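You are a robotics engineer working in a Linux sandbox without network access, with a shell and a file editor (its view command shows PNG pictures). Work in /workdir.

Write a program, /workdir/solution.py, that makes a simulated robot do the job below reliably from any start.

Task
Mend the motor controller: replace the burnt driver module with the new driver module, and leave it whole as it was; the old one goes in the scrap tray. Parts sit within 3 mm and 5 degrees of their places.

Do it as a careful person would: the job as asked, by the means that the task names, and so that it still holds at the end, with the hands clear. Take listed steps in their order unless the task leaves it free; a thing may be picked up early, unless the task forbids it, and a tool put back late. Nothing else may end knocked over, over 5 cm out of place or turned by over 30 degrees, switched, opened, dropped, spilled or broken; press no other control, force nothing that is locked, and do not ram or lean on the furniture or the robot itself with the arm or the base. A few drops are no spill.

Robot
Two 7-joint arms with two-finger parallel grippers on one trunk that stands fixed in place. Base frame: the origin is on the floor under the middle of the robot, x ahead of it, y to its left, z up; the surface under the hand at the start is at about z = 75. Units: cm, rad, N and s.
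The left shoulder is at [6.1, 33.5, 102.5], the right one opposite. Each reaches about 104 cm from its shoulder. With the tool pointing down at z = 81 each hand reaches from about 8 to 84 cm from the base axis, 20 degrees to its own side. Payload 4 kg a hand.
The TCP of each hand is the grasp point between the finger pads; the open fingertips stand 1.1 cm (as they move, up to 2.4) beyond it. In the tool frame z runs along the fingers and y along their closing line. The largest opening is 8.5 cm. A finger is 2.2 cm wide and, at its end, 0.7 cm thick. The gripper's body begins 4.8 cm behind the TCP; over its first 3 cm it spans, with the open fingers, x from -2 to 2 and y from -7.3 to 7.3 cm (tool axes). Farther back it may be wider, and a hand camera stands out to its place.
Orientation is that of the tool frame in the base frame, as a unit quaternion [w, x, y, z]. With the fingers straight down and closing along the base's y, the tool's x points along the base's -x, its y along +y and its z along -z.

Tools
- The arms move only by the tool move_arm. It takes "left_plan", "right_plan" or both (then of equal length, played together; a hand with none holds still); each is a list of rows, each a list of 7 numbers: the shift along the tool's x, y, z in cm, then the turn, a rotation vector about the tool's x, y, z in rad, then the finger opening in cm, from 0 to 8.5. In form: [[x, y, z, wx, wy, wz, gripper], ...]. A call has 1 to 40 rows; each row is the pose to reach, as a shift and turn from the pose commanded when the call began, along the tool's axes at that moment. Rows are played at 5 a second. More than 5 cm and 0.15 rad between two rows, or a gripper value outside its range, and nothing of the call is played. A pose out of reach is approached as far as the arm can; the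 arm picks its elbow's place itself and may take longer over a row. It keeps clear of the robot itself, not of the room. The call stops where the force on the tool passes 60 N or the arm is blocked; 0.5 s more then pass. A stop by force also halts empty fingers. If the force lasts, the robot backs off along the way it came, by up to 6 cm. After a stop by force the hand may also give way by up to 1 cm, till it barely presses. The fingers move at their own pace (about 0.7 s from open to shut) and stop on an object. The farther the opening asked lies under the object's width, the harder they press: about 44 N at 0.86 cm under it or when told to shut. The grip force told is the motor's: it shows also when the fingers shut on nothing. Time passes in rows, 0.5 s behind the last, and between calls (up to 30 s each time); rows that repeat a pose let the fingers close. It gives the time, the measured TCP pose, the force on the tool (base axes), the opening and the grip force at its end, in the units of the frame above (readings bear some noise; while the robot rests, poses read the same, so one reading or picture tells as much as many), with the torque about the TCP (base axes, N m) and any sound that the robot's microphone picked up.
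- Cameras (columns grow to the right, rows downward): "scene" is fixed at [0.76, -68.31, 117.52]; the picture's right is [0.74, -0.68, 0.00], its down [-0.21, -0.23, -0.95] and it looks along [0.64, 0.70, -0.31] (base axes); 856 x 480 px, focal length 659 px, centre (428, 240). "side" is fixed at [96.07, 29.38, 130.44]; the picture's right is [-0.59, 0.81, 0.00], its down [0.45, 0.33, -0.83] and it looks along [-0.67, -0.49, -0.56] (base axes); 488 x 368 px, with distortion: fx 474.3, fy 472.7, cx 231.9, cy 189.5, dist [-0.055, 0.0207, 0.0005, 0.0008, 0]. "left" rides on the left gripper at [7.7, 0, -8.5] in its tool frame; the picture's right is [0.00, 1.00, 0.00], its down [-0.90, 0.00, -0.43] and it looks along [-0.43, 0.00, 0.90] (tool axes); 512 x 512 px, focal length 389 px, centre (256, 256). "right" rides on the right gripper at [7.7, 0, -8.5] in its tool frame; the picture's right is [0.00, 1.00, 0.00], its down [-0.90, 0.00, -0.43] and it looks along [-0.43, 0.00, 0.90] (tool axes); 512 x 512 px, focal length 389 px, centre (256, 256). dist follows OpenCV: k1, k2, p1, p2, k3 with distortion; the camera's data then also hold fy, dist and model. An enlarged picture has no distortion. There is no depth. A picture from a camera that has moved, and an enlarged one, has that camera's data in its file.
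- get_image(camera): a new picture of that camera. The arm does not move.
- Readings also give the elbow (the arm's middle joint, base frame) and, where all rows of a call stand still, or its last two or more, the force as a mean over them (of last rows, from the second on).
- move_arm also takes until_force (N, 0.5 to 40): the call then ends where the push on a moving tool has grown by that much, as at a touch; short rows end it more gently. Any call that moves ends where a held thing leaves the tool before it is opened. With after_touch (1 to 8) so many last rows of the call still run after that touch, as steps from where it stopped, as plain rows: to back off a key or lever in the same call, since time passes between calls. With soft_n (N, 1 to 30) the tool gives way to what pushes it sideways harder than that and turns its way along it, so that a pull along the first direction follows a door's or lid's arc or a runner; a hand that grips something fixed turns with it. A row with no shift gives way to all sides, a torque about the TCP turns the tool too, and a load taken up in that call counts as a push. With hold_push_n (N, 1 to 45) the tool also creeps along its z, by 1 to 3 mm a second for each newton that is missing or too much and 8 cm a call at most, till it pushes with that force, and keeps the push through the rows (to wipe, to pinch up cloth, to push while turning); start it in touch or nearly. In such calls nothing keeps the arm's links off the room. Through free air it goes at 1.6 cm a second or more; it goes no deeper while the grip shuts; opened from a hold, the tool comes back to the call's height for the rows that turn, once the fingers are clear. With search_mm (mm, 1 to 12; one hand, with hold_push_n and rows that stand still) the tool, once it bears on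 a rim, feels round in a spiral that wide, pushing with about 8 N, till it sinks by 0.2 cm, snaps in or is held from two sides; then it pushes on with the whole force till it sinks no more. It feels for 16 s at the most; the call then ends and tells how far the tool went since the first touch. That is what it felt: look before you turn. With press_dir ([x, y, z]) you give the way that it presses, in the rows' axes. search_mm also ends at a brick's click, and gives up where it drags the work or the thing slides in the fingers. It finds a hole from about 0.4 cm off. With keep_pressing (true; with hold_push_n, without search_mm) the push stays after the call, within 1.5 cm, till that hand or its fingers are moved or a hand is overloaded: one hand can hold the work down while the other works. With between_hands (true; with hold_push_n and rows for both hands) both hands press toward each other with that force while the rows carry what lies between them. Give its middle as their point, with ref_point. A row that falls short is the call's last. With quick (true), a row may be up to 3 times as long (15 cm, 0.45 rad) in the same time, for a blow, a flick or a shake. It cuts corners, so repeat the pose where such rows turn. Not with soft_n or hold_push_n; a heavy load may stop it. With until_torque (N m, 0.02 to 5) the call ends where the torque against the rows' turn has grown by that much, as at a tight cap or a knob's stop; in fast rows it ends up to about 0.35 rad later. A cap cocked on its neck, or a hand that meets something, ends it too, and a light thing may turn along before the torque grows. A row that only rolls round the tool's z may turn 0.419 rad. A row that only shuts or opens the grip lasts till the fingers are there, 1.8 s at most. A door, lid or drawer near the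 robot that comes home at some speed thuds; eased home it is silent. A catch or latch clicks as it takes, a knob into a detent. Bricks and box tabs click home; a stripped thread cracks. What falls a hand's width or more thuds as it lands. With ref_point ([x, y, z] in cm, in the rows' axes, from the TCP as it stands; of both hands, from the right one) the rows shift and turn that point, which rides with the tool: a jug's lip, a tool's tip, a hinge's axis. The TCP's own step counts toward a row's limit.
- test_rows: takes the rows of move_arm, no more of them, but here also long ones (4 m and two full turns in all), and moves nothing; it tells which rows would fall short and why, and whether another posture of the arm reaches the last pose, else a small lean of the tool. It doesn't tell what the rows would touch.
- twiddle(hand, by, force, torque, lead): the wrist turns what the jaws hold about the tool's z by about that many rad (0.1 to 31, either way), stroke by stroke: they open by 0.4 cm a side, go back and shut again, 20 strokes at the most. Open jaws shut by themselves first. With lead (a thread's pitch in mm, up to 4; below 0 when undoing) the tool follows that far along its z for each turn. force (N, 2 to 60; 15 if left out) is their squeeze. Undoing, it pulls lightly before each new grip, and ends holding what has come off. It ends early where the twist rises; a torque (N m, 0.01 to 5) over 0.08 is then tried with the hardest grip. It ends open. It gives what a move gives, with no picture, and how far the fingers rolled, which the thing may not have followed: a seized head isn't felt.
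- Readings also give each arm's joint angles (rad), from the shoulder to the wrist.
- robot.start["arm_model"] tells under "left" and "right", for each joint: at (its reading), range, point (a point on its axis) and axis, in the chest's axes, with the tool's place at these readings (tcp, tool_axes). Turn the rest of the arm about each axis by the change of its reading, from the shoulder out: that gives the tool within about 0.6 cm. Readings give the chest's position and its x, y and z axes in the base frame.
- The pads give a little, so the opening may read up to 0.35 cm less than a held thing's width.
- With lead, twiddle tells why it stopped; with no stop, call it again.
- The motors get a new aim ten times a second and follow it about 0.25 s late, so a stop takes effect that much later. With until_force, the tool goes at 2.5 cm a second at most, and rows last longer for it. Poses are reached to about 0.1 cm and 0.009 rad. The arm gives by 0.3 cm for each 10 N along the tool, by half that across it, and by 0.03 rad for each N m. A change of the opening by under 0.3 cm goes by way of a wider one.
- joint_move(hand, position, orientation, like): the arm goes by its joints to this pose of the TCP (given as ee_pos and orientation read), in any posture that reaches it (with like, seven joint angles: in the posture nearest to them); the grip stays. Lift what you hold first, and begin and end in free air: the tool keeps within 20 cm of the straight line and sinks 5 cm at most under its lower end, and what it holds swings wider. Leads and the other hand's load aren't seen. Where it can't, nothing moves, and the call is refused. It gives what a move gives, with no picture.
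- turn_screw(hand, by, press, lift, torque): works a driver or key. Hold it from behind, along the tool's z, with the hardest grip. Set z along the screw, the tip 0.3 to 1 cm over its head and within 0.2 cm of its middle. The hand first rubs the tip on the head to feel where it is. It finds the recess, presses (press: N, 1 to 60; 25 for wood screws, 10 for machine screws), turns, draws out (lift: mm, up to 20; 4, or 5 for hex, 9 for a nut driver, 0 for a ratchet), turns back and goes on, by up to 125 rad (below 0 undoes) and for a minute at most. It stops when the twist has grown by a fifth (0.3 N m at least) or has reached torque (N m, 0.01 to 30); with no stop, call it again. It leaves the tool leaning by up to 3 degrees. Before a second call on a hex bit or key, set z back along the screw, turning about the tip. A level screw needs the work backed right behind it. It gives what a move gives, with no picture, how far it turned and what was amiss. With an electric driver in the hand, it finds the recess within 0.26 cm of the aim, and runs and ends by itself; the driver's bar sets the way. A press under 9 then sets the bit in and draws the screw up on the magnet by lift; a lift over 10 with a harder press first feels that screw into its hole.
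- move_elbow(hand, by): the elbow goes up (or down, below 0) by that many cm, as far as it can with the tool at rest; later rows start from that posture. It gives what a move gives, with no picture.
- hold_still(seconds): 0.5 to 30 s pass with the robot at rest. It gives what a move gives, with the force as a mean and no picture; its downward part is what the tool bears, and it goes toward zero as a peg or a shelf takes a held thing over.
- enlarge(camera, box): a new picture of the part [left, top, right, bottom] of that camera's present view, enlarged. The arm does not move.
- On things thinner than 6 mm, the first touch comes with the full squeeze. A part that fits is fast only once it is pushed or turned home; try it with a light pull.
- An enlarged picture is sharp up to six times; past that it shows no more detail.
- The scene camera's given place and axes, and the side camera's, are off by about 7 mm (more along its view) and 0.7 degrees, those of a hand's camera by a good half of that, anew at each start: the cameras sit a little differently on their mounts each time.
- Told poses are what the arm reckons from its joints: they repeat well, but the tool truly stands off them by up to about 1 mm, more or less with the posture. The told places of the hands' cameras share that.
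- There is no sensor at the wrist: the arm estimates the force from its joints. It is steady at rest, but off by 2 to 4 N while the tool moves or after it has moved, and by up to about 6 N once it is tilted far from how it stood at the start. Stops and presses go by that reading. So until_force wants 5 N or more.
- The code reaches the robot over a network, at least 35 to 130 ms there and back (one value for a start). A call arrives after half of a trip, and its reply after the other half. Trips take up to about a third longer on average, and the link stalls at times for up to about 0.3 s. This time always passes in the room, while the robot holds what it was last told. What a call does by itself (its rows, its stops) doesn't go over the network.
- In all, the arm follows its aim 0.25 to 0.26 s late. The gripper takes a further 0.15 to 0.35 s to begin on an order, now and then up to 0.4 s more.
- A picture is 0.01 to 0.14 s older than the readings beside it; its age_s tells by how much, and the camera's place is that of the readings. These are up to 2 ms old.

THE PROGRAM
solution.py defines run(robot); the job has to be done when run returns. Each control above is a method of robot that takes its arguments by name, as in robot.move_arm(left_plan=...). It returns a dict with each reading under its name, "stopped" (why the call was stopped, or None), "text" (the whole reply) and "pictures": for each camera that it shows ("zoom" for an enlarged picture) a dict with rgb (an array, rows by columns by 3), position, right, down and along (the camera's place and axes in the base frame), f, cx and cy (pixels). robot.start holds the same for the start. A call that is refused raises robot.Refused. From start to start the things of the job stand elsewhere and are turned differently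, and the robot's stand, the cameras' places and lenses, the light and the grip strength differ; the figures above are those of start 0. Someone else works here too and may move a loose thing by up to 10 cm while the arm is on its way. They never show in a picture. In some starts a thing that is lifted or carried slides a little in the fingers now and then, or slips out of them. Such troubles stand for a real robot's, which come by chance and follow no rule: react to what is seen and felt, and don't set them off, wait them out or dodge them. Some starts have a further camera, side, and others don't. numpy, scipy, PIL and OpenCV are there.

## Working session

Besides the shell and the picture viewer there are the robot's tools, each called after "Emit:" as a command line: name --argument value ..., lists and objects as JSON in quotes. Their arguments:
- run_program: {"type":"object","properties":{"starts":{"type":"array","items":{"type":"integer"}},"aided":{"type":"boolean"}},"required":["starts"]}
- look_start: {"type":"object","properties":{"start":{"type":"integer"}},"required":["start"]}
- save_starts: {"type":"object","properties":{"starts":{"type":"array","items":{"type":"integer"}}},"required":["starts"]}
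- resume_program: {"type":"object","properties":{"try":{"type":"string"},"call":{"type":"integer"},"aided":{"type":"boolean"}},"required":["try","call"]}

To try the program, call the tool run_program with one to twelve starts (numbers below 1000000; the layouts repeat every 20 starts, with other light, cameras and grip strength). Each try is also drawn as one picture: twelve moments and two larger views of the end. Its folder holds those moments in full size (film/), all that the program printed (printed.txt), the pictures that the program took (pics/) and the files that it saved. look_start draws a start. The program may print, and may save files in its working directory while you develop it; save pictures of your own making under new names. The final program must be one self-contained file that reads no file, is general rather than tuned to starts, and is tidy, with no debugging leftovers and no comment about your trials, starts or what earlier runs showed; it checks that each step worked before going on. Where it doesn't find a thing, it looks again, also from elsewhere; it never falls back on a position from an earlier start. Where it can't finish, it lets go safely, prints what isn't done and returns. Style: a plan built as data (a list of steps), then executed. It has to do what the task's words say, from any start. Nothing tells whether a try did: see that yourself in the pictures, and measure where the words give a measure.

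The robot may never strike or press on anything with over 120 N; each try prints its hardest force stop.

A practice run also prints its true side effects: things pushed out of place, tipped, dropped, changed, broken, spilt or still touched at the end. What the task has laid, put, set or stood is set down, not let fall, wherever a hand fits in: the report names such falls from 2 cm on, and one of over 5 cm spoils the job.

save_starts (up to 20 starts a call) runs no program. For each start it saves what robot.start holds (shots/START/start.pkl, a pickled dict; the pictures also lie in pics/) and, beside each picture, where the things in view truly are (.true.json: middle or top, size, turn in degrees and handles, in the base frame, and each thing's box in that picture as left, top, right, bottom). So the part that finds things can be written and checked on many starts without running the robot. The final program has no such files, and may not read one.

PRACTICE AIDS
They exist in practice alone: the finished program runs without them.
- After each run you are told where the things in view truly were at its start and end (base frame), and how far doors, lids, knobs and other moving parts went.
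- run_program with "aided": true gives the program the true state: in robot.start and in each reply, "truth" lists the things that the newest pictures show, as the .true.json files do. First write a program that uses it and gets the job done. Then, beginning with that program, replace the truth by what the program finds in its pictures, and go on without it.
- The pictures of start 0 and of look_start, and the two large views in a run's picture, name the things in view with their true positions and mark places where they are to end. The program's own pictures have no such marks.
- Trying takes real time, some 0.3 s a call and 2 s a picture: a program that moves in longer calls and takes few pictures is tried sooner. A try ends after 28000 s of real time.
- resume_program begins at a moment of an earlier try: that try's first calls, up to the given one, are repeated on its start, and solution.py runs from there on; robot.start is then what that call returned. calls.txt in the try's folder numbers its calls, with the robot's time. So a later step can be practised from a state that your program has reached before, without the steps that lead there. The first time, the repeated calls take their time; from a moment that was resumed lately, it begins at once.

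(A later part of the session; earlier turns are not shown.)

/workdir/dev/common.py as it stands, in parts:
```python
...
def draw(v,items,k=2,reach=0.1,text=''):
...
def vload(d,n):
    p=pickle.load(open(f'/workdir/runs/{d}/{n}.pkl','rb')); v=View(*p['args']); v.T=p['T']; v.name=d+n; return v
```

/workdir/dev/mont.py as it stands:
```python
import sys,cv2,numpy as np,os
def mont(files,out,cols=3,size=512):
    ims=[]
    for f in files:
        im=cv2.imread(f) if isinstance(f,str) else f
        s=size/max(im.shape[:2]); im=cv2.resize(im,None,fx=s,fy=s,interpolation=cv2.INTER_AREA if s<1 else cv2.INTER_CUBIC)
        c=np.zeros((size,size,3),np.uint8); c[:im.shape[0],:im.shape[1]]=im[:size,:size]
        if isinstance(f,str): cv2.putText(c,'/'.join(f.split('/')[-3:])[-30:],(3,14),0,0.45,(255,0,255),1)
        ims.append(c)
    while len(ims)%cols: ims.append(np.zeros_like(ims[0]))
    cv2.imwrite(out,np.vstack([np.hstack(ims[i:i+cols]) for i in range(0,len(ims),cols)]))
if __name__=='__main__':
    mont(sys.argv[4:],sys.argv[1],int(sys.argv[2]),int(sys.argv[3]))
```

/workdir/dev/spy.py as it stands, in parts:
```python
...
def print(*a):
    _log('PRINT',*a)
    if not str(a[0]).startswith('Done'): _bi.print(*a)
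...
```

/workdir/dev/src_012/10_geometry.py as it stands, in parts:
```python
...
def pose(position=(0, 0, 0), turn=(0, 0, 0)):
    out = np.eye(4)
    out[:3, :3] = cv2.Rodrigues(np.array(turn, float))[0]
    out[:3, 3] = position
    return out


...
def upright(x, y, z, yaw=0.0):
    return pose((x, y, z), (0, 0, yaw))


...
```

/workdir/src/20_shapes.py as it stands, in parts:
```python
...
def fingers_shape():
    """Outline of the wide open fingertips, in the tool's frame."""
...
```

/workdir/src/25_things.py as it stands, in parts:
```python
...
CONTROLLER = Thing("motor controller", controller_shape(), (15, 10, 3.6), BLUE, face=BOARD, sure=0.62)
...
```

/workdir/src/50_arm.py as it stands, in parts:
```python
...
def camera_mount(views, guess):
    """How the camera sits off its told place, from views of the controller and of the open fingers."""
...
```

```bash
cd /workdir && cat src/30_fit.py src/40_find.py
```

```text
# --------------------------------------------------------------------------
# Pictures, and fitting shapes to their edges
# --------------------------------------------------------------------------

def fingertip(gap):
    """How far the fingertips stand beyond the TCP at an opening."""
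    return math.sqrt(5.715 ** 2 - (gap / 2 - 0.58) ** 2) - 3.285


def camera_pose(picture):
    axes = np.stack([picture["right"], picture["down"], picture["along"]], 1)
    return pose(picture["position"], Rotation.from_matrix(axes).as_rotvec())


class View:
    """A hand camera's picture, with the pose of the hand that took it."""

    def __init__(self, picture, mount, tool, gap):
        self.rgb = np.asarray(picture["rgb"], np.float32)
        self.pose = camera_pose(picture) @ mount
        self.f = picture["f"]
        self.centre = np.array([picture["cx"], picture["cy"]]) - 0.5
        self.tool = tool
        tip, side = fingertip(gap), gap / 2
        finger = [((-1.25, side - 0.1, -8), (1.25, side + 1.7, tip + 0.1)),
                  ((-1.6, side - 0.1, -8), (1.6, 8, tip - 3.6)),
                  ((-2.1, 0.9, -8), (2.1, 8, tip - 4.6))]
        self.fingers = np.array(finger + [np.sort(np.multiply(b, (1, -1, 1)), 0) for b in finger])
        self._tones = {}

    def project(self, points):
        local = (points - self.pose[:3, 3]) @ self.pose[:3, :3]
        return local[..., :2] / np.maximum(local[..., 2:], 1.0) * self.f + self.centre

    def scale(self, point):
        """Pixels for each cm at a point."""
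        return self.f / max((point - self.pose[:3, 3]) @ self.pose[:3, 2], 1.0)

    def sees(self, points):
        pixels = self.project(points)
        inside = ((pixels > 3) & (pixels < np.array(self.rgb.shape[1::-1]) - 4)).all(-1)
        return inside & ~self.hidden(points, self.tool, self.fingers)

    def hidden(self, points, frame, boxes):
        """Which points lie behind any of the boxes, these being given in a frame."""
        back = inv(frame)
        start = apply(back, points)
        ray = apply(back, self.pose[:3, 3]) - start + 1e-9
        out = np.zeros(len(start), bool)
        for low, high in boxes:
            a, b = (low + 0.02 - start) / ray, (high - 0.02 - start) / ray
            out |= np.maximum(np.minimum(a, b).max(1), 0) < np.minimum(np.maximum(a, b).min(1), 1)
        return out

    def tones(self, blur):
        """Smoothed brightness and two hue channels, little changed by exposure."""
        level = round(2 * math.log2(max(blur, 0.7)))
        if level not in self._tones:
            mix = np.float32([[0.33, 0.34, 0.33], [0.8, 0, -0.8], [-0.4, 0.8, -0.4]])
            smooth = cv2.GaussianBlur(self.rgb, (0, 0), 2 ** (level / 2))
            self._tones[level] = smooth @ mix.T / (self.rgb.mean() + 20)
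        return self._tones[level]

    @cached_property
    def tints(self):
        """Redness, yellowness and lightness of each pixel, against those of the bench."""
        smooth = cv2.GaussianBlur(self.rgb, (0, 0), 1.2) + 8
        red, green, blue = np.log(smooth).transpose(2, 0, 1)
        light = np.log(smooth.mean(2))
        tints = np.dstack([red - green, green - blue, light])
        return tints - np.median(tints[light >= np.percentile(light, 50)], 0)

    def tinted(self, points, tint):
        low, high = np.transpose(tint)
        tints = sample(self.tints, self.project(points))
        return ((tints > low) & (tints < high)).all(-1)

    def edge_field(self, point):
        """The way that edges run around each pixel, as a vector of twice their normal's angle."""
        scale = self.scale(point)
        down, across = np.gradient(self.tones(0.05 * scale), axis=(0, 1))
        xx, yy, xy = (across ** 2).sum(2), (down ** 2).sum(2), (across * down).sum(2)
        field = np.dstack([xx - yy, 2 * xy]) / (xx + yy + (0.4 / scale) ** 2)[..., None]
        return cv2.GaussianBlur(np.float32(field), (0, 0), 0.14 * scale)


def sample(image, pixels):
    flat = np.float32(pixels).reshape(-1, 2)
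    rows = np.resize(flat, (len(flat) // 1024 + 1, 1024, 2))
    got = cv2.remap(image, rows, None, cv2.INTER_LINEAR, borderMode=cv2.BORDER_REPLICATE)
    return got.reshape(-1, image.shape[2])[:len(flat)].reshape(pixels.shape[:-1] + image.shape[2:])


def match_edges(view, shape, frame, reach, screens=()):
    """Looks across each visible edge sample for the picture's edge, up to reach cm off.

    Gives the samples, their normals in the picture, the pixels found and their trust.
    """
    points = apply(frame, shape.points)
    shown = view.sees(points) & shape.shows(view, frame)
    for other, place in screens:
        shown &= ~view.hidden(points, place, other.solids)
    points = points[shown]
    pixels = view.project(points)
    along = view.project(points + shape.runs[shown] @ frame[:3, :3].T) - pixels
    normals = along[:, ::-1] * (1, -1) / (norm(along, axis=1, keepdims=True) + 1e-9)
    wide = max(reach * view.scale(frame[:3, 3]), 2.5)
    step = max(wide / 10, 0.5)
    offsets = span(wide + step, step)
    probes = (pixels[:, None, None] + offsets[:, None, None] * normals[:, None, None]
              + np.linspace(-1, 1, 5)[:, None] * along[:, None, None])
    profile = sample(view.tones(0.8 * step), probes).mean(2)
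    slope = (profile[:, 2:] - profile[:, :-2]) * max(step, 1) / step
    strength = norm(slope, axis=2)
    bright = view.project(points + 0.1 * shape.bright[shown] @ frame[:3, :3].T) - pixels
    strength *= (bright * normals).sum(1)[:, None] * slope[..., 0] >= 0
    left, middle, right = strength[:, :-2], strength[:, 1:-1], strength[:, 2:]
    merit = middle / (middle + 0.15) * np.exp(-0.7 * (offsets[2:-2] / wide) ** 2)
    merit *= (middle >= left) & (middle > right)
    best = np.arange(len(points)), merit.argmax(1)
    left, middle, right = left[best], middle[best], right[best]
    shift = np.clip(0.5 * (right - left) / (2 * middle - left - right + 1e-9), -0.5, 0.5)
    found = pixels + (offsets[2:-2][best[1]] + shift * step)[:, None] * normals
    trust = middle ** 2 / (middle ** 2 + FAINT_EDGE ** 2) * (merit[best] > 0)
    return shape.points[shown], normals, found, trust


def solve(misses, trust, tolerance, values, spread):
    """Robust least squares, each value being drawn to zero by its spread."""
    free = np.flatnonzero(spread)
    miss = misses(values)
    slopes = np.stack([(misses(values + 1e-4 * unit) - miss) / 1e-4
                       for unit in np.eye(len(values))[free]], 1)
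    prior, change = 1 / spread[free] ** 2, np.zeros(len(free))
    for ease in (3, 2, 1.5, 1, 1):
        weight = trust / tolerance ** 2 / (1 + ((miss + slopes @ change) / (ease * tolerance)) ** 2) ** 2
        change = -np.linalg.solve(slopes.T * weight @ slopes + np.diag(prior),
                                  slopes.T @ (weight * miss) + prior * values[free])
    values = values.copy()
    values[free] += change
    return values


def fit_model(sightings, spread, reaches):
    """Finds the values that put shapes on their edges in all views.

    A sighting is (shape, view, place, screens), with place(values) the shape's pose.
    Gives the values, and the share of the visible edges that the pictures bear out.
    """
    spread = np.array(spread, float)
    values = np.zeros(len(spread))
    for reach in reaches:
        matches = [(view, place, *match_edges(view, shape, place(values), reach, screens))
                   for shape, view, place, screens in sightings]
        trust = np.concatenate([match[-1] for match in matches])
        if len(trust) < 12:
            return values, 0.0
        scales = np.concatenate([np.full(len(points), view.scale(place(values)[:3, 3]))
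                                 for view, place, points, *_ in matches])

        def misses(trial):
            return np.concatenate([((view.project(apply(place(trial), points)) - found) * normals).sum(1)
                                   for view, place, points, normals, found, _ in matches])

        tolerance = np.maximum(0.3 * reach * scales, 0.9)
        values = solve(misses, trust, tolerance, values, spread)
    return values, float(np.mean(trust * (abs(misses(values)) < tolerance)))


def fit(shape, views, guess, spread, reaches=NEAR, screens=()):
    """Refines a pose; spread is how far it may shift along and turn about its own axes."""
    def place(values):
        return guess @ pose(values[:3], values[3:])

    values, score = fit_model([(shape, view, place, screens) for view in views], spread, reaches)
    return place(values), score


def likely_fits(shape, views, frames, shifts, spread, screens=(), keep=10):
    """Tries each of the poses at each of the shifts, and refines the likeliest few; the best comes first."""
    fields = [view.edge_field(frames[0][:3, 3]) for view in views]
    ranked = []
    for frame in frames:
        merit = np.zeros(len(shifts))
        for view, field in zip(views, fields):
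            points = apply(frame, shape.points)
            shown = np.flatnonzero(shape.shows(view, frame) & view.sees(points))
            shown = shown[::len(shown) // 60 + 1]
            points = points[shown]
            along = view.project(points + shape.runs[shown] @ frame[:3, :3].T) - view.project(points)
            angle = 2 * np.arctan2(along[:, 1], along[:, 0])
            met = sample(field, view.project(points + shifts[:, None]))
            merit -= (met[..., 0] @ np.cos(angle) + met[..., 1] @ np.sin(angle)) / (len(shown) + 1)
        ranked.append((merit.max(), pose(shifts[merit.argmax()]) @ frame))
    ranked.sort(key=lambda entry: -entry[0])
    fits = [fit(shape, views, frame, spread, FAR[2:], screens) for _, frame in ranked[:keep]]
    return sorted(fits, key=lambda entry: -entry[1])


# --------------------------------------------------------------------------
# Finding and recognising things
# --------------------------------------------------------------------------

def patches(thing, view, level, count=4):
    """Upright poses at which the picture shows a patch of the thing's tint and size."""
    cell = 0.25
    ahead = apply(view.pose, (0, 0, 0.5 * (view.pose[2, 3] - level)))
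    across = span(34, cell)
    cells = lattice(ahead[0] + across, ahead[1] + across, [level + thing.face])
    mask = np.float32(view.tinted(cells, thing.tint) & view.sees(cells)).reshape(len(across), -1)
    around = span(thing.radius + 1.5, cell)
    yaws = np.arange(18) * math.pi / 18
    contrasts = []
    for yaw in yaws:
        local = apply(upright(0, 0, 0, -yaw), lattice(around, around, [0]))
        beyond = (abs(local) - np.divide(thing.size, 2))[:, :2].max(1).reshape(len(around), -1)
        inside, ring = beyond <= 0, (beyond > 0) & (beyond < 1)
        contrasts.append(cv2.filter2D(mask, -1, inside / inside.sum() - 0.7 * ring / ring.sum()).ravel())
    contrast, turn = np.max(contrasts, 0), yaws[np.argmax(contrasts, 0)]
    found = []
    while len(found) < count and contrast.max() > 0.25:
        best = contrast.argmax()
        found.append(upright(*cells[best, :2], level, turn[best]))
        contrast[norm(cells - cells[best], axis=1) < thing.radius] = 0
    return found


def fit_flat(thing, views, guess, screens=()):
    """Fits a thing that stands level, roughly at the guessed place."""
    frames = [guess @ upright(0, 0, 0, yaw) for yaw in span(0.3, 0.06)]
    heights, spread = [0], FLAT
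    if thing is CONTROLLER:
        frames += [frame @ HALF_TURN for frame in frames]
        heights, spread = span(1.5, 0.5), LEVEL
    shifts = lattice(span(1.8, 0.2), span(1.8, 0.2), heights)
    return likely_fits(thing.shape, views, frames, shifts, spread, screens, keep=3)[0]


def stands_out(thing, view, frame):
    """How much more of its tint shows on a thing than around it."""
    face = lattice(span(0.38, 0.095), span(0.38, 0.095), [1]) * (*thing.size[:2], thing.face)
    ring = np.array(disc(*apply(frame, thing.middle), thing.radius + 0.7, 24))[:, :3]
    return view.tinted(apply(frame, face), thing.tint).mean() - 1.5 * view.tinted(ring, thing.tint).mean()


def view_share(thing, view, frame):
    return view.sees(apply(frame, thing.corners)).mean()


def candidates(thing, view, level, last=None):
    """Likely poses of a thing with their merits, the best first; last is where it was seen before."""
    fits = [fit_flat(thing, [view], patch) for patch in patches(thing, view, level)]
    if last is not None and thing.is_part:
        shifts = lattice(span(4, 0.25), span(4, 0.25), [0])
        for x, y in lattice(span(8, 8), span(8, 8)) + last[:2, 3]:
            frames = [upright(x, y, level, yaw) for yaw in np.arange(0, math.pi, 0.4 / thing.radius)]
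            fits += likely_fits(thing.shape, [view], frames, shifts, FLAT, keep=2)[:1]
    rated = [(score + 0.5 * stands_out(thing, view, frame), frame) for frame, score in fits
             if view_share(thing, view, frame) > 0.6]
    found = []
    for merit, frame in sorted(rated, key=lambda entry: -entry[0]):
        if merit > thing.sure and all(apart(frame, other)[0] > 2 for other, _ in found):
            found.append((frame, merit))
    return found


def fit_tumbled(thing, views, guess, bench):
    """Fits a thing that may lean, lie on any side or rest on something else."""
    leans = [pose(turn=turn) for turn in lattice(span(0.6, 0.3), span(0.6, 0.3), [0]) if norm(turn) < 0.7]
    x, y, _ = apply(guess, thing.middle)
    frames = [upright(x, y, bench.level, yaw) @ thing.lying(turn)
              for turn in leans + ON_EACH_FACE[1:] for yaw in np.arange(0, math.pi, 0.45 / thing.radius)]
    shifts = lattice(span(1.8, 0.3), span(1.8, 0.3), np.arange(-0.4, 3.5, 0.5))
    fits = likely_fits(thing.shape, views, frames, shifts, FREE, bench.screens(thing), keep=24)
    return next(((frame, score) for frame, score in fits if bench.ways_to_lie(thing, frame)), (guess, 0.0))


def fit_held(part, view, guess):
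    """Fits a part in the fingers: where it was, unless the picture shows that it slid.

    A pose with the part's end seen edge on counts for less, as several edges then fit one line.
    """
    def merit(entry):
        distance, angle = apart(entry[0], guess)
        edge_on = abs(abs(apply(inv(entry[0]), view.pose[:3, 3])[0]) - part.size[0] / 2) < 0.8
        return entry[1] - 0.1 * distance - 0.3 * angle - 0.25 * edge_on

    kept = fit(part.shape, [view], guess, GRIPPED)
    pivot = guess @ pose(part.middle)
    frames = [pivot @ pose(turn=(0, pitch, 0)) @ pose(-part.middle) for pitch in span(0.5, 0.05)]
    shifts = lattice(span(1.2, 0.15), [0], span(1.8, 0.15)) @ guess[:3, :3].T
    slid = max(likely_fits(part.shape, [view], frames, shifts, SLIDING, keep=12), key=merit)
    return slid if merit(slid) > merit(kept) + 0.06 else kept


def right_way_round(views, ways):
    """Which of two opposite poses the guard has, by where its lid dulls the colour of the bench."""
    frame, _ = poses = sorted(ways, key=tilt_of)
    lid, *walls = GUARD.shape.slabs
    across = span(12, 0.15)
    cells = lattice(across, across, [0]) + apply(frame, GUARD.middle)
    cells[:, 2] = apply(frame, GUARD.corners)[:, 2].min() - 0.1
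    steps = []
    for view in views:
        maps = np.column_stack([view.hidden(cells, way, [lid]) for way in poses]
                               + [sum(view.hidden(cells, frame, [wall]) for wall in walls),
                                  sample(view.tints, view.project(cells)) @ (1, 1, 0)])
        maps = np.where(view.sees(cells)[:, None], maps, np.nan).reshape(len(across), -1, 4)
        steps += [step.reshape(-1, 4) for step in (maps[3:] - maps[:-3], maps[:, 3:] - maps[:, :-3])]
    steps = np.nan_to_num(np.concatenate(steps))
    *lids, pane = np.linalg.lstsq(steps[:, :3], np.clip(steps[:, 3], -0.3, 0.3), rcond=None)[0]
    return poses[int(pane < -0.03 and lids[1] < lids[0] - 0.01)]


def top_face(view, frame):
    """Points on a module's top, in its own frame, and their colours."""
    points = lattice(span(1.7, 0.04), span(1.2, 0.04), [NEW.size[2]])
    return points, sample(view.rgb, view.project(apply(frame, points))) + 8


def burn_mark(view, frame):
    """Share of a module's top that is dark brown."""
    _, colours = top_face(view, frame)
    warmth, light = np.log(colours[:, 0] / colours[:, 2]), colours.mean(1)
    return np.mean((warmth > np.median(warmth) + 0.2) & (light < 0.85 * np.median(light)))


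def long_line_side(view, frame):
    """Above zero if the longer line of a module's print lies toward its +y."""
    points, colours = top_face(view, frame)
    light = colours.mean(1)
    ink = np.maximum(np.median(light) - light, 0) * (abs(points[:, :2]) < (1.3, 0.8)).all(1)
    ink = np.maximum(ink - 0.3 * ink.max(), 0) + 1e-9
    upper, lower = (np.average(points[half, 0] ** 2, weights=ink[half])
                    for half in (points[:, 1] > 0, points[:, 1] < 0))
    return upper - lower
```

```bash
cd /workdir && cat dev/spy.py dev/drop.py dev/lg.sh dev/sum.sh dev/ed.py
```

```text
# ======================= DEV ONLY =======================
import pickle as _pk, sys as _sys, traceback as _tb, builtins as _bi
np.set_printoptions(precision=2,suppress=True,linewidth=200)
_LOG=open('log.txt','a'); _T={}; _N=[0]
def _log(*a): _LOG.write(' '.join(str(x) for x in a)+'\n'); _LOG.flush()
def print(*a):
    _log('PRINT',*a)
    if not str(a[0]).startswith('Done'): _bi.print(*a)
def _p(f): return '[%.2f %.2f %.2f y%.1f t%.1f]'%(*f[:3,3],np.degrees(yaw_of(f)),np.degrees(min(tilt_of(f),9)))
def _err(thing,f):
    t=_T.get(thing.name)
    if not t: return ''
    c=apply(f,thing.middle)-t['centre']
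    if thing is CONTROLLER: c[2]=f[2,3]-75
    return 'err %s y%.1f (t%d)'%(c,wrap(np.degrees(yaw_of(f))-t['yaw']+(90 if thing is TRAY else 0),180),t['tilt'])
class _Spy:
    def __init__(s,r): s.r=r; s.start=r.start; s.Refused=r.Refused; s.watch(r.start)
    def watch(s,L):
        for t in L.get('truth') or []:
            if 'centre' not in t or 'yaw' not in t or 'probe' in t['name']: continue
            o=_T.get(t['name'])
            if o and (norm(np.subtract(o['centre'],t['centre']))>0.15 or abs(o['yaw']-t['yaw'])>1 or abs(o['tilt']-t['tilt'])>1): _log('        *',t['name'],t['centre'],t['yaw'],t['tilt'])
            _T[t['name']]=t
    def __getattr__(s,k):
        def call(**kw):
            L=getattr(s.r,k)(**kw); _N[0]+=1
            if k=='move_arm':
                h='left' if 'left_plan' in kw else 'right'; rows=kw[h+'_plan']
                _log('   #%d'%_N[0],h[0],len(rows),np.array(rows[-1]),{a:b for a,b in kw.items() if 'plan' not in a and a!='press_dir'} or '','->',L[h+'_ee_pos'],'F',L[h+'_ft_force'],'gap',L[h+'_finger_gap'],'q7',L[h+'_joint angles'][6],'t',L['clock'],(L['stopped'] or '')[:130])
                for ln in L['text'].split('\n'):
                    if not ln.startswith(('left','right','clock','chest','stopped')): _log('      >>',ln[:200])
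            else: _log('   #%d'%_N[0],k,L['text'][:130] if k=='test_rows' else '')
            s.watch(L); return L
        return call
_View=View
class View(_View):
    def __init__(s,picture,mount,tool,gap):
        super().__init__(picture,mount,tool,gap); s.name='v%03d'%_N[0]
        _pk.dump(dict(args=(picture,mount,tool,gap),T=dict(_T)),open(s.name+'.pkl','wb'))
_depth=[0]
def _wrap(name):
    f=globals()[name]
    def g(thing,views,*a,**k):
        _depth[0]+=1
        try: r=f(thing,views,*a,**k)
        finally: _depth[0]-=1
        if _depth[0]: return r
        vn=[v.name for v in views] if isinstance(views,list) else views.name
        if name=='candidates': _log('  cand',thing.name,vn,[(_p(f),round(float(m),2)) for f,m in r[:3]])
        elif name=='stands_out': _log('  stands_out %.2f'%r)
        else: _log(' ',name,thing.name,vn,'score %.2f'%r[1],_p(r[0]),'moved %.2f %.3f'%apart(r[0],a[0]),_err(thing,r[0]))
        return r
    globals()[name]=g
for _n in('candidates','fit_flat','fit_tumbled','fit_held','stands_out'): _wrap(_n)
_fit=fit
def fit(shape,views,guess,*a,**k):
    r=_fit(shape,views,guess,*a,**k); who=_sys._getframe(1)
    if who.f_code.co_name in('locate','follow','sits'): _log('  fit in',who.f_code.co_name,who.f_locals.get('thing',who.f_locals.get('part')).name,'score %.2f'%r[1],'moved %.2f %.3f'%apart(r[0],guess))
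    return r
def _trace(n):
    f=getattr(Job,n)
    def g(s,*a):
        _log(n.upper(),*[getattr(x,'name',x) for x in a if isinstance(x,(str,Thing,Arm))]); r=f(s,*a)
        if n=='choose_grasp': _log('  grasp',s.arm.name,r.width,r.square,'regrasps',r.regrasps,'leans %.0f %.0f'%tuple(np.degrees(np.arcsin((f@r.tool)[2,0])) for f in (s.bench.places[a[0]],r.rest)))
        if n=='calibrate': _log('  mount',s.arm.mount[:3,3],turn_of(s.arm.mount)*57.3,_err(CONTROLLER,s.bench.places[CONTROLLER]))
        return r
    setattr(Job,n,g)
for _n in('advance','calibrate','choose_grasp','put_on_bench','put_in_tray','put_on_seat','recover','finish'): _trace(_n)
_run=run
def run(robot):
    try: _run(_Spy(robot))
    except Exception: _log('PRINT',_tb.format_exc()); raise

# DEV: lets parts fall, to test the recovery
ROUNDS=14
_rng=[None]; _dropped={}
_carry=Job.carry_over
_adv=Job.advance
def _a(s,part,goal):
    s.step=(part,goal); return _adv(s,part,goal)
Job.advance=_a
def _c(s,target):
    arm=s.arm
    if _rng[0] is None: _rng[0]=np.random.default_rng(int(abs(sum(s.robot.start['right_ee_pos']))*100)+SEED)
    r=_rng[0]
    if _dropped.get(s.step,0)<1 and s.held in WHICH:
        _dropped[s.step]=1
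        h=s.safe_height(); arm.go(at_height(arm.pose,h),STEADY)
        way=target[:3,3]-arm.pose[:3,3]; way[2]=0
        share=r.uniform(0,1)
        t=pose(share*way+(0,0,0))@arm.pose@pose(turn=r.normal(0,.25,3))
        arm.go(t,STEADY)
        keep=arm.opening; d=arm.pose[:3,:3].T@way/(norm(way)+1e-6)
        arm.opening=min(keep+3.5,8.5)
        arm.play([pose(d*k*1.5) for k in (1,2,3,4)])
        arm.play([np.eye(4)]*3)
        arm.opening=keep; arm.play([np.eye(4)]*3)
        _log('PRINT DROP',s.held.name,'share %.2f'%share,_T[s.held.name]['centre'],_T[s.held.name]['tilt'],'hand',arm.pose[:3,3])
        raise Trouble('dropped')
    return _carry(s,target)
Job.carry_over=_c
def print(*a):
    _log('PRINT',*a)
    if str(a[0]).startswith('Giving'): _bi.print(*a)
#!/bin/bash
# lg.sh RUNDIR from to
sed -n "$2,$3p" /workdir/runs/$1/log.txt | grep -v -E '#[0-9]+ (get_image|enlarge)' | sed 's/motor controller/CTRL/; s/ driver module//; s/  */ /g; s/until_force/uf/; s/ q7 [-0-9.]*//' | cut -c1-${4:-200}
#!/bin/bash
# sum.sh RUN : troubles per start
for d in /workdir/runs/$1_*; do echo "== ${d##*/} done $(grep -c 'PRINT Done' $d/log.txt) searches $(grep -c search_mm $d/log.txt) tumbled $(grep -c fit_tumbled $d/log.txt) cal $(grep -c '^CALIB' $d/log.txt) minheld $(grep fit_held $d/log.txt | sed 's/.*score //' | cut -c1-4 | sort | head -1)"; grep -n PRINT $d/log.txt | grep -v Done | cut -c1-150 | head -${2:-6}; done
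def sub(f,a,b,c=1):
    f='/workdir/src/'+[x for x in __import__('os').listdir('/workdir/src') if x.startswith(f)][0]
    t=open(f).read(); assert t.count(a)>=1,(f,a); open(f,'w').write(t.replace(a,b) if c==0 else t.replace(a,b,c))
def between(f,a,b,new):
    import os
    f='/workdir/src/'+[x for x in os.listdir('/workdir/src') if x.startswith(f)][0]
    t=open(f).read(); i=t.index(a); j=t.index(b,i) if b else len(t); open(f,'w').write(t[:i]+new+t[j:])
```

```bash
cd /workdir && dev/lg.sh 018_start23 500 690 190 | grep -v -E '^ #[0-9]+ [lr] ' | head -110
```

```text
ADVANCE clear guard onto its seat
 fit_flat clear guard ['v298', 'v299'] score 0.37 [57.26 11.71 74.97 y-174.3 t0.0] moved 1.64 0.298 err [ -6.84 -14.39 0.02] y58.7 (t180)
 fit_tumbled clear guard ['v298', 'v299', 'v301', 'v302'] score 0.00 [58.90 11.70 74.98 y-157.3 t0.0] moved 0.00 0.000 err [ -5.2 -14.4 0.03] y75.7 (t180)
 fit_flat clear guard ['v304', 'v305'] score 0.38 [55.95 7.40 76.90 y-87.7 t0.0] moved 1.15 0.040 err [ -8.15 -18.7 1.95] y-34.7 (t180)
 fit_tumbled clear guard ['v304', 'v305', 'v307', 'v308'] score 0.44 [57.57 7.96 78.86 y90.1 t36.1] moved 2.30 3.134 err [ -7.86 -18.12 3.48] y-36.9 (t180)
 cand clear guard v310 [('[64.23 26.14 74.98 y126.4 t0.1]', 1.11), ('[56.59 33.01 74.98 y89.7 t0.1]', 0.7)]
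 fit_flat clear guard ['v312', 'v313'] score 0.67 [64.14 26.03 75.01 y126.5 t0.3] moved 0.15 0.005 err [ 0.03 -0.06 0.06] y-0.5 (t180)
CHOOSE_GRASP clear guard onto its seat
 #314 test_rows every row is in reach
 grasp left 5.6 False regrasps 1.0 leans 60 -30
 fit in follow clear guard score 0.82 moved 0.09 0.011
 * clear guard [64.1, 26.1, 78.2] 127.0 180
PUT_ON_BENCH
 #323 test_rows every row is in reach
 * clear guard [64.1, 26.1, 88.9] 126.0 180
 * clear guard [61.8, 29.0, 86.7] 126.0 117
 * clear guard [68.2, 13.9, 86.7] 55.0 118
 * clear guard [69.4, 15.4, 87.6] -129.0 87
 fit_held clear guard v328 score 0.82 [68.13 13.47 87.44 y-129.8 t86.5] moved 0.67 0.057 err [ 0.02 -0.09 -0.02] y-0.8 (t87)
 * clear guard [69.0, 15.1, 81.0] 42.0 91
 fit_held clear guard v330 score 0.80 [67.70 13.14 81.02 y40.4 t90.4] moved 0.00 0.000 err [ 0.01 -0.12 0. ] y-1.6 (t91)
 * clear guard [69.0, 15.0, 79.5] 50.0 90
 * clear guard [69.0, 14.9, 79.5] -125.0 90
ADVANCE clear guard onto its seat
 fit_flat clear guard ['v337', 'v338'] score 0.28 [69.52 14.90 79.48 y13.3 t0.0] moved 2.57 0.232 err [ 0.52 -0. 2.23] y-41.7 (t90)
 fit_tumbled clear guard ['v337', 'v338', 'v340', 'v341'] score 0.69 [67.68 13.04 79.55 y-20.5 t90.0] moved 0.08 3.140 err [-0.02 -0.02 0.05] y-75.5 (t90)
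CHOOSE_GRASP clear guard onto its seat
 #342 test_rows every row is in reach
 grasp left 5.6 False regrasps 1.0 leans 30 30
 fit in follow clear guard score 0.73 moved 0.03 0.008
 * clear guard [69.0, 14.9, 79.5] 148.0 90
 * clear guard [69.0, 14.9, 80.5] 123.0 90
PUT_ON_BENCH
 #353 test_rows every row is in reach
 * clear guard [69.0, 14.9, 87.5] 132.0 90
 * clear guard [67.9, 13.4, 87.1] 54.0 119
 * clear guard [67.6, 13.8, 87.1] 40.0 119
 * clear guard [69.0, 14.9, 87.5] -115.0 89
 fit_held clear guard v358 score 0.75 [67.26 13.40 87.53 y-116.8 t89.4] moved 0.13 0.009 err [-0.02 -0.05 0.06] y-1.8 (t89)
 * clear guard [69.0, 15.0, 80.9] -89.0 90
 fit_held clear guard v360 score 0.74 [67.29 13.47 80.97 y-64.7 t89.9] moved 0.00 0.001 err [ 0.01 -0.08 0.07] y25.3 (t90)
 * clear guard [69.0, 14.9, 79.5] -93.0 90
 * clear guard [68.9, 14.9, 79.5] -140.0 90
ADVANCE clear guard onto its seat
 fit_flat clear guard ['v367', 'v368'] score 0.27 [68.09 15.26 79.46 y-7.4 t0.1] moved 1.97 0.129 err [-0.81 0.35 2.21] y-47.4 (t90)
 fit_tumbled clear guard ['v367', 'v368', 'v370', 'v371'] score 0.78 [67.24 13.44 79.50 y-36.6 t90.0] moved 0.06 3.140 err [ 0.05 -0.01 0. ] y-76.6 (t90)
CHOOSE_GRASP clear guard onto its seat
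 #372 test_rows every row is in reach
 grasp left 5.6 False regrasps 1.0 leans 15 15
 fit in follow clear guard score 0.82 moved 0.06 0.004
 * clear guard [68.9, 14.9, 79.5] -107.0 90
 * clear guard [68.7, 14.7, 79.7] 41.0 93
PUT_ON_BENCH
 #382 test_rows every row is in reach
 * clear guard [68.8, 14.7, 86.5] 41.0 93
 * clear guard [68.6, 14.8, 86.4] 18.0 93
 fit_held clear guard v385 score 0.90 [66.64 13.74 86.51 y20.4 t93.3] moved 0.83 0.056 err [ 0.05 -0.06 -0.02] y2.4 (t93)
 * clear guard [69.0, 14.9, 81.0] -132.0 90
 fit_held clear guard v387 score 0.91 [66.98 13.93 80.96 y-160.7 t89.6] moved 0.01 0.002 err [ 0.01 0.01 -0.02] y-28.7 (t90)
 * clear guard [69.0, 15.0, 79.5] -73.0 90
 * clear guard [69.0, 15.0, 79.5] -154.0 90
ADVANCE clear guard onto its seat
 fit_flat clear guard ['v393', 'v394'] score 0.32 [67.44 15.61 79.51 y-2.3 t0.0] moved 1.75 0.039 err [-1.56 0.61 2.26] y-28.3 (t90)
 fit_tumbled clear guard ['v393', 'v394', 'v396', 'v397'] score 0.76 [66.97 14.00 79.48 y-89.2 t90.0] moved 0.07 3.140 err [-0. -0.02 -0.02] y64.8 (t90)
CHOOSE_GRASP clear guard onto its seat
 #398 test_rows every row is in reach
 grasp left 5.6 False regrasps 1.0 leans 15 15
 fit in follow clear guard score 0.84 moved 0.06 0.002
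 * clear guard [69.0, 15.0, 79.5] -38.0 90
 * clear guard [69.0, 15.0, 80.4] -38.0 90
PUT_ON_BENCH
 #408 test_rows every row is in reach
 * clear guard [69.0, 15.0, 80.4] -36.0 90
 * clear guard [68.9, 15.0, 87.2] -44.0 90
 fit_held clear guard v410 score 0.92 [66.93 14.00 87.27 y111.5 t90.0] moved 0.03 0.003 err [ 0.06 -0.02 0.07] y-25.5 (t90)
 * clear guard [69.0, 15.0, 80.9] -31.0 90
 fit_held clear guard v412 score 0.88 [67.00 13.96 80.92 y100.2 t90.0] moved 0.01 0.001 err [ 0.03 -0.06 0.02] y-47.8 (t90)
 * clear guard [69.0, 15.0, 79.5] -35.0 90
```

```bash
cd /workdir && dev/lg.sh 018_start35 255 330 220 | head -80
```

```text
 stands_out 0.41
CHOOSE_GRASP new onto its seat
 #157 r 4 [ 0.03 -0.04 -7.87 -0. 0. 0. 8.5 ] -> [70.95, -7.87, 94.92] F [2.5, 0.9, -2.6] gap 8.47 t 310.9 
 #158 r 15 [ 23.46 -39.81 -10. -0. -0. 0.83 8.5 ] -> [37.93, -39.81, 105.26] F [2.0, -0.5, -1.0] gap 8.47 t 314.9 
CALIBRATE
 #159 l 14 [ 28.64 -32.52 -3.03 -0.07 0.17 0.8 8.5 ] -> [53.98, -0.26, 107.96] F [-0.5, 0.1, 0.1] gap 8.52 t 318.4 
 cand CTRL v160 [('[62.27 -6.73 74.66 y-90.1 t0.1]', 1.3)]
 #161 l 8 [-9.56 -8.66 18.93 0. -0.18 0. 8.5 ] -> [62.26, -6.7, 87.54] F [-1.4, 1.8, 0.3] gap 8.52 t 321.1 
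 #163 l 11 [ 0. -0. -0.03 0. -0. -1.36 8.5 ] -> [62.28, -6.77, 87.67] F [0.4, 0.5, 0.6] gap 8.52 t 324.1 
 #164 l 11 [ 0. 0. -0.03 -0. -0. -1.24 8.5 ] -> [62.25, -6.75, 87.7] F [0.1, 0.8, -0.7] gap 8.52 t 326.8 
 #166 l 14 [-0.91 -3.86 -1.94 -0.24 0.3 1.31 8.5 ] -> [62.29, -2.74, 89.68] F [0.9, 0.6, 0.1] gap 8.52 t 330.3 
 #168 l 4 [ 2.83 -0.02 3.86 0. -0.35 -0. 8.5 ] -> [62.28, -6.75, 87.0] F [-0.8, 2.0, -0.1] gap 8.52 t 331.7 
 fit_flat CTRL ['v162'] score 0.99 [62.29 -6.69 74.73 y-90.1 t0.2] moved 0.09 0.004 err [ 0.88 -0.09 -0.27] y-0.1 (t0)
 fit_flat CTRL ['v165'] score 0.88 [60.77 -5.94 74.69 y-90.2 t0.1] moved 1.70 0.002 err [-0.63 0.66 -0.31] y-0.2 (t0)
 fit_flat CTRL ['v167'] score 0.98 [61.72 -5.91 74.38 y-90.1 t0.1] moved 1.02 0.002 err [ 0.32 0.69 -0.62] y-0.1 (t0)
 fit_flat CTRL ['v169'] score 0.93 [61.83 -5.78 74.63 y-90.2 t0.2] moved 1.04 0.003 err [ 0.43 0.82 -0.37] y-0.2 (t0)
 mount [ 0.82 -0.3 -0.72] [ 0.52 -1.2 1.96] err [0.03 0.1 0.13] y-2.4 (t0)
 #170 test_rows every row is in reach
 grasp left 4.0 False regrasps 1.0 leans 61 -30
 #171 l 4 [-6.4 -5.29 -0.16 0. -0. -0.13 5.6 ] -> [67.57, -0.33, 87.06] F [0.0, 1.6, 0.1] gap 5.64 t 334.3 
 #172 l 10 [ 5.13 -7.04 -0.12 0.02 1.06 -0. 5.6 ] -> [75.22, -4.57, 87.26] F [0.7, 1.1, 0.7] gap 5.64 t 336.9 
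 #173 l 26 [-8.57 0.09 4.79 0. 0. 0. 5.6 ] {'uf': 10.568016943715515} -> [75.21, -4.53, 77.39] F [0.8, 0.8, 0.7] gap 5.64 t 342.6 
 fit in follow new score 0.97 moved 0.27 0.024
 #175 l 2 [-0.04 0.17 -0.23 -0. -0.01 0.02 5.6 ] {'uf': 10.549373110782456} -> [75.02, -4.35, 77.53] F [0.5, 0.1, -0.6] gap 5.64 t 343.7 
 #176 l 3 [0. 0. 0. 0. 0. 0. 3.] -> [75.03, -4.35, 77.54] F [0.4, 0.6, 1.1] gap 4.01 t 345.2 
 #177 l 7 [ 1.04 -0.03 -0.59 -0. 0. -0. 3. ] {'uf': 30} -> [75.02, -4.38, 78.68] F [1.3, -0.2, 0.5] gap 4.01 t 347.2 
 * new [75.4, -6.3, 77.0] 8.0 180
PUT_ON_BENCH
 #178 test_rows left hand would fall short: row 4, 5 (row 4: joint 4 at its end (1 is at the shoulder); short by 0.2 cm and 0.349 rad; another pos
 #179 test_rows left hand would fall short: row 4, 5 (row 4: joint 4 at its end (1 is at the shoulder); short by 0.2 cm and 0.349 rad; another pos
 #180 test_rows left hand would fall short: row 4, 5 (row 4: joint 4 at its end (1 is at the shoulder); short by 0.2 cm and 0.349 rad; another pos
 #181 test_rows left hand would fall short: row 4, 5 (row 4: joint 4 at its end (1 is at the shoulder); short by 0.2 cm and 0.349 rad; another pos
 #182 test_rows left hand would fall short: row 4, 5 (row 4: joint 4 at its end (1 is at the shoulder); short by 0.2 cm and 0.349 rad; another pos
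 #183 test_rows left hand would fall short: row 4, 5, 6 (row 4: joint 4 at its end (1 is at the shoulder); short by 0.2 cm and 0.349 rad; another 
 #184 test_rows left hand would fall short: row 4, 5, 6 (row 4: joint 4 at its end (1 is at the shoulder); short by 0.2 cm and 0.349 rad; another 
 #185 test_rows left hand would fall short: row 4, 5, 6 (row 4: joint 4 at its end (1 is at the shoulder); short by 0.2 cm and 0.349 rad; another 
 #186 test_rows left hand would fall short: row 4, 5 (row 4: joint 4 at its end (1 is at the shoulder); short by 0.2 cm and 0.349 rad; another pos
 #187 test_rows left hand would fall short: row 4, 5, 6 (row 4: joint 4 at its end (1 is at the shoulder); short by 0.2 cm and 0.349 rad; another 
 #188 test_rows left hand would fall short: row 4, 5 (row 4: joint 4 at its end (1 is at the shoulder); short by 0.2 cm and 0.349 rad; another pos
 #189 test_rows left hand would fall short: row 4, 5 (row 4: joint 4 at its end (1 is at the shoulder); short by 0.2 cm and 0.349 rad; another pos
 #190 test_rows left hand would fall short: row 4, 5 (row 4: joint 4 at its end (1 is at the shoulder); short by 0.2 cm and 0.349 rad; another pos
 #191 test_rows left hand would fall short: row 4, 5 (row 4: joint 4 at its end (1 is at the shoulder); short by 0.2 cm and 0.349 rad; another pos
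 #192 test_rows left hand would fall short: row 4, 5, 6 (row 4: joint 4 at its end (1 is at the shoulder); short by 0.2 cm and 0.349 rad; another 
 #193 test_rows left hand would fall short: row 4, 5 (row 4: joint 4 at its end (1 is at the shoulder); short by 0.2 cm and 0.349 rad; another pos
PRINT Trying again: the place for the new is out of reach.
RECOVER
 #194 l 3 [0. 0. 0. 0. 0. 0. 3.] -> [75.01, -4.38, 78.66] F [2.9, 1.6, 1.1] gap 4.01 t 349.5 
 #195 l 5 [ 6.72 -0.21 -3.82 -0. 0. -0. 3. ] -> [75.05, -4.38, 86.38] F [0.3, 0.0, 0.9] gap 4.01 t 351.1 
 * new [75.4, -6.3, 84.7] 8.0 180
ADVANCE new onto its seat
PUT_ON_BENCH
 #196 test_rows left hand would fall short: row 3, 4 (row 3: joint 4 at its end (1 is at the shoulder); short by 0.2 cm and 0.349 rad; another pos
 #197 test_rows left hand would fall short: row 3, 4 (row 3: joint 4 at its end (1 is at the shoulder); short by 0.2 cm and 0.349 rad; another pos
 #198 test_rows left hand would fall short: row 3, 4 (row 3: joint 4 at its end (1 is at the shoulder); short by 0.2 cm and 0.349 rad; another pos
 #199 test_rows left hand would fall short: row 3, 4 (row 3: joint 4 at its end (1 is at the shoulder); short by 0.2 cm and 0.349 rad; another pos
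 #200 test_rows left hand would fall short: row 3, 4 (row 3: joint 4 at its end (1 is at the shoulder); short by 0.2 cm and 0.349 rad; another pos
 #201 test_rows left hand would fall short: row 3, 4 (row 3: joint 4 at its end (1 is at the shoulder); short by 0.2 cm and 0.349 rad; another pos
 #202 test_rows left hand would fall short: row 3, 4 (row 3: joint 4 at its end (1 is at the shoulder); short by 0.2 cm and 0.349 rad; another pos
 #203 test_rows left hand would fall short: row 3, 4 (row 3: joint 4 at its end (1 is at the shoulder); short by 0.2 cm and 0.349 rad; another pos
 #204 test_rows left hand would fall short: row 3, 4 (row 3: joint 4 at its end (1 is at the shoulder); short by 0.2 cm and 0.349 rad; another pos
 #205 test_rows left hand would fall short: row 3, 4, 5 (row 3: joint 4 at its end (1 is at the shoulder); short by 0.2 cm and 0.349 rad; another 
 #206 test_rows left hand would fall short: row 3, 4 (row 3: joint 4 at its end (1 is at the shoulder); short by 0.2 cm and 0.349 rad; another pos
 #207 test_rows left hand would fall short: row 3, 4, 5 (row 3: joint 4 at its end (1 is at the shoulder); short by 0.2 cm and 0.349 rad; another 
 #208 test_rows left hand would fall short: row 3, 4, 5 (row 3: joint 4 at its end (1 is at the shoulder); short by 0.2 cm and 0.349 rad; another 
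 #209 test_rows left hand would fall short: row 3, 4 (row 3: joint 4 at its end (1 is at the shoulder); short by 0.2 cm and 0.349 rad; another pos
 #210 test_rows left hand would fall short: row 3, 4 (row 3: joint 4 at its end (1 is at the shoulder); short by 0.2 cm and 0.349 rad; another pos
 #211 test_rows left hand would fall short: row 3, 4, 5 (row 3: joint 4 at its end (1 is at the shoulder); short by 0.2 cm and 0.349 rad; another 
PRINT Trying again: the place for the new is out of reach.
RECOVER
 #212 l 3 [0. 0. 0. 0. 0. 0. 3.] -> [75.05, -4.38, 86.36] F [0.9, -0.6, 1.3] gap 4.01 t 353.3 
```

```bash
cd /workdir && grep -H "  mount" runs/01[2-8]_*/log.txt | sed 's/runs\///; s/\/log.txt://; s/  */ /g' | sort -u -k2 | cut -c1-130
```

```text
018_start23 mount [ 0. 0.18 -0.39] [0.3 0.17 0.03] err [ 0.02 -0.08 -0.02] y-0.1 (t0)
012_start16 mount [ 0.03 0.04 -0.31] [-0.14 0.08 -0.33] err [-0.02 -0.06 0. ] y-0.1 (t0)
013_start18 mount [ 0.03 0.21 -0.57] [0.61 0.08 0.01] err [ 0.03 -0. -0.03] y-0.1 (t0)
017_start5 mount [ 0.04 -0.04 0.21] [0.61 0.02 0.29] err [-0.03 -0.16 -0. ] y0.1 (t0)
017_start17 mount [ 0.06 -0.24 -0.35] [-0.21 0.17 -0.31] err [0.06 0.04 0. ] y0.1 (t0)
018_start23 mount [ 0.14 0.22 -0.12] [-0.38 -0.52 0.07] err [-0.03 -0. 0.02] y-0.1 (t0)
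018_start35 mount [ 0.36 -0.08 -1.29] [-0.39 -0.24 0.33] err [ 0. -0.01 -0.01] y-0.4 (t0)
012_start13 mount [ 0.47 0.21 -0.37] [0.37 0.58 0.31] err [ 0.01 -0.14 0.04] y-0.2 (t0)
018_start35 mount [ 0.82 -0.3 -0.72] [ 0.52 -1.2 1.96] err [0.03 0.1 0.13] y-2.4 (t0)
012_start14 mount [-0.04 -0.01 0.19] [ 0.46 -0.61 0.43] err [ 0.03 -0.1 -0. ] y-0.4 (t0)
012_start7 mount [-0.05 -0.19 0.01] [-0.07 -0.12 -0.37] err [-0.06 -0.05 0.02] y0.1 (t0)
017_start11 mount [-0.05 0.1 0.67] [0.36 0.24 0.21] err [-0.01 0.06 0.01] y-0.3 (t0)
017_start17 mount [-0.08 -0.32 0.34] [ 0.13 0.19 -0.38] err [-0.02 -0.04 -0.09] y0.2 (t0)
013_start17 mount [-0.08 -0.34 0.35] [ 0.05 0.2 -0.36] err [-0.03 -0.05 -0.1 ] y0.2 (t0)
013_start11 mount [-0.08 0.09 0.66] [0.35 0.37 0.15] err [-0.02 0.05 0.03] y-0.2 (t0)
012_start10 mount [-0.08 0.19 0.05] [-0.61 0.03 -0.42] err [-0.04 -0.01 0.02] y0.2 (t0)
012_start15 mount [-0.1 -0.02 -0.69] [ 0.25 -0.32 -0.16] err [-0.04 -0.02 0. ] y0.0 (t0)
018_start22 mount [-0.1 0.32 -0.8 ] [-0.1 -0.14 0.29] err [-0.05 0. -0.08] y-0.4 (t0)
017_start12 mount [-0.11 0.28 -0.94] [-0.39 -0.26 -0.15] err [ 0.03 0.05 -0.01] y-0.4 (t0)
013_start12 mount [-0.12 0.27 -0.94] [-0.43 -0.22 -0.18] err [ 0.03 0.04 -0.01] y-0.4 (t0)
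013_start18 mount [-0.18 -0.07 -0.4 ] [ 0.16 -0.14 0.39] err [-0.05 -0.05 0.01] y-0.1 (t0)
012_start1 mount [-0.26 0.07 0.51] [-0.31 -0.28 -0.24] err [ 0.05 0. -0.03] y0.3 (t0)
013_start5 mount [-0.28 0.21 -0.41] [-0.15 -0.28 -0.32] err [ 0.01 -0.07 0.03] y-0.2 (t0)
017_start5 mount [-0.31 0.21 -0.4 ] [-0.15 -0.18 -0.38] err [ 0.02 -0.08 0.03] y-0.1 (t0)
018_start22 mount [-0.34 0.56 -0.03] [-0.12 -0.17 -0.11] err [ 0.04 -0.08 -0. ] y-0.2 (t0)
012_start13 mount [-0.44 0.05 -0.35] [0.12 0.02 0.42] err [ 0.05 -0.09 0.04] y-0.2 (t0)
012_start1 mount [-0.54 0.24 -0.24] [-0.3 0.16 0.06] err [0.02 0.08 0.06] y-0.2 (t0)
018_start19 mount [0.07 0.02 0.12] [ 0.32 0.37 -0.36] err [-0.08 0.03 -0.03] y0.1 (t0)
012_start0 mount [0.08 0.13 0.66] [ 0.25 -0.09 0.1 ] err [-0.03 0. -0.03] y-0.1 (t0)
013_start19 mount [0.1 0.02 0.12] [ 0.35 0.29 -0.27] err [-0.07 0.04 -0.03] y0.0 (t0)
013_start19 mount [0.2 0.2 0.54] [-0.19 0.36 0.19] err [-0.01 -0.03 0.02] y0.1 (t0)
018_start19 mount [0.22 0.2 0.56] [-0.21 0.29 0.28] err [-0.03 -0.06 0. ] y0.0 (t0)
```

```bash
cd /workdir && cat dev/common.py dev/v.py; ls dev
```

```text
import glob,pickle,sys,os,time
import numpy as np
np.set_printoptions(precision=3,suppress=True,linewidth=190)
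for _f in sorted(glob.glob('/workdir/src/*.py')): exec(compile(open(_f).read(),_f,'exec'))
def load(f): return pickle.load(open(f if f.endswith('.pkl') else f+'.pkl','rb'))
def handof(p):
    return min(('left','right'),key=lambda h:norm(np.array(p['L'][h+'_ee_pos'])-p['position']))
def mkview(f,mounts=None):
    p=load(f); h=handof(p); q=p['L'][h+'_orientation']
    tool=pose(p['L'][h+'_ee_pos'],Rotation.from_quat(q[1:]+q[:1]).as_rotvec())
    v=View(p,np.eye(4) if mounts is None else mounts[h],tool,p['L'][h+'_finger_gap']); v.T=p['T']; v.h=h; v.name=f
    return v
def tpose(v,n):
    t=v.T[n]; c=list(t['centre'])
    if n=='motor controller': c[2]=76.85
    return upright(*c,np.radians(t['yaw']))
def draw(v,items,k=2,reach=0.1,text=''):
    im=cv2.resize(np.clip(v.rgb[:,:,::-1],0,255).astype(np.uint8),None,fx=k,fy=k,interpolation=cv2.INTER_CUBIC)
    for sh,fr,*scr in items:
        P,N,F,W=match_edges(v,sh,fr,reach,scr[0] if scr else ())
        U=v.project(apply(fr,P))
        for u,f,w in zip(U,F,W):
            ok=w>0.5 and norm(u-f)<max(0.9,0.03*v.scale(fr[:3,3]))
            cv2.circle(im,tuple(np.round(((u+.5)*k-.5)*8).astype(int).tolist()),10,(0,255,0) if ok else (0,0,255),-1,cv2.LINE_AA,3)
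    cv2.putText(im,v.name[-28:]+' '+text,(3,22),0,0.4*k,(255,0,255),2)
    return im
sys.path.insert(0,'/workdir/dev')
from mont import mont
import json
def startviews(k):
    S=pickle.load(open(f'/workdir/shots/{k}/start.pkl','rb')); T={}
    for f in glob.glob(f'/workdir/shots/{k}/pics/*.true.json'):
        t=json.load(open(f)); t=t if isinstance(t,list) else t['things']
        for x in t: T[x['name']]=x
    out=[]
    for h in('left','right'):
        q=S[h+'_orientation']; tool=pose(S[h+'_ee_pos'],Rotation.from_quat(list(q[1:])+list(q[:1])).as_rotvec())
        v=View(S['pictures'][h],np.eye(4),tool,8.5); v.T=T; v.h=h; v.name=f'shot{k}{h}'; out.append(v)
    return out
def vload(d,n):
    p=pickle.load(open(f'/workdir/runs/{d}/{n}.pkl','rb')); v=View(*p['args']); v.T=p['T']; v.name=d+n; return v
import sys,pickle,numpy as np
from PIL import Image
d=sys.argv[1]; ims=[]
for n in sys.argv[2:]:
    p=pickle.load(open(f'/workdir/runs/{d}/{n}.pkl','rb')); ims.append(Image.fromarray(np.uint8(p['args'][0]['rgb'])).resize((512,512)))
W=Image.new('RGB',(512*min(len(ims),3),512*((len(ims)+2)//3)))
for i,m in enumerate(ims): W.paste(m,(512*(i%3),512*(i//3)))
W.save('/tmp/v.png')
build.sh
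common.py
drop.py
e1.py
e2.py
e3.py
e4.py
e5.py
ed.py
ev.sh
geo.py
geo2.py
geo3.py
held.py
held2.py
lg.sh
lib.py
mont.py
mounts.pkl
mounts2.pkl
pm.py
ref1.py
ref2.py
ref3.py
refine.py
short.sh
slips.py
spy.py
src_012
sum.sh
tfind.py
tumb.py
v.py
```

```bash
cd /workdir && cat > /tmp/cal.py <<'E'
exec(open('/workdir/dev/common.py').read())
d='018_start35'
views=[vload(d,n) for n in('v162','v165','v167','v169')]
guess=upright(62.27,-6.73,74.66,np.radians(-90.1))
_s=solve
def solve(*a):
    r=_s(*a)
    if len(r)==10: print(r[:3],r[3:6]*57.3,r[6:9],r[9]*57.3)
    return r
m,f=camera_mount(views,guess)
ims=[]
for M in (np.eye(4),m):
  for v in views[::3]:
    b=copy(v); b.fingers=(); b.pose=v.pose@M
    ims.append(draw(b,[(fingers_shape(),v.tool),(CONTROLLER.shape,f)],k=2,reach=0.1))
cv2.imwrite('/tmp/v.png',cv2.resize(np.vstack([np.hstack(ims[:2]),np.hstack(ims[2:])]),None,fx=.75,fy=.75,interpolation=cv2.INTER_AREA))
E
python /tmp/cal.py
```

```text
[ 0.32  -0.499 -0.455] [0.205 0.113 0.01 ] [-0.155 -0.835  0.128] 0.014140364625660611
[ 0.268  0.061 -0.156] [ 0.117 -0.689  1.101] [-0.008 -0.031  0.143] -1.2355505135650062
[ 0.404  0.133 -0.199] [ 0.233 -1.053  1.604] [-0.02  -0.029  0.199] -1.833988880062039
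[ 0.45   0.173 -0.236] [ 0.291 -1.174  1.783] [-0.025 -0.027  0.241] -2.0486037767551286
[ 0.501  0.196 -0.263] [ 0.315 -1.315  1.955] [-0.028 -0.028  0.267] -2.254689942838361
[ 0.498  0.18  -0.226] [ 0.311 -1.312  1.946] [-0.028 -0.028  0.23 ] -2.243760512433867
[ 0.52   0.201 -0.261] [ 0.325 -1.368  2.024] [-0.029 -0.028  0.268] -2.338342316472035
[ 0.501  0.195 -0.263] [ 0.313 -1.315  1.951] [-0.028 -0.028  0.267] -2.2524157902075936
```

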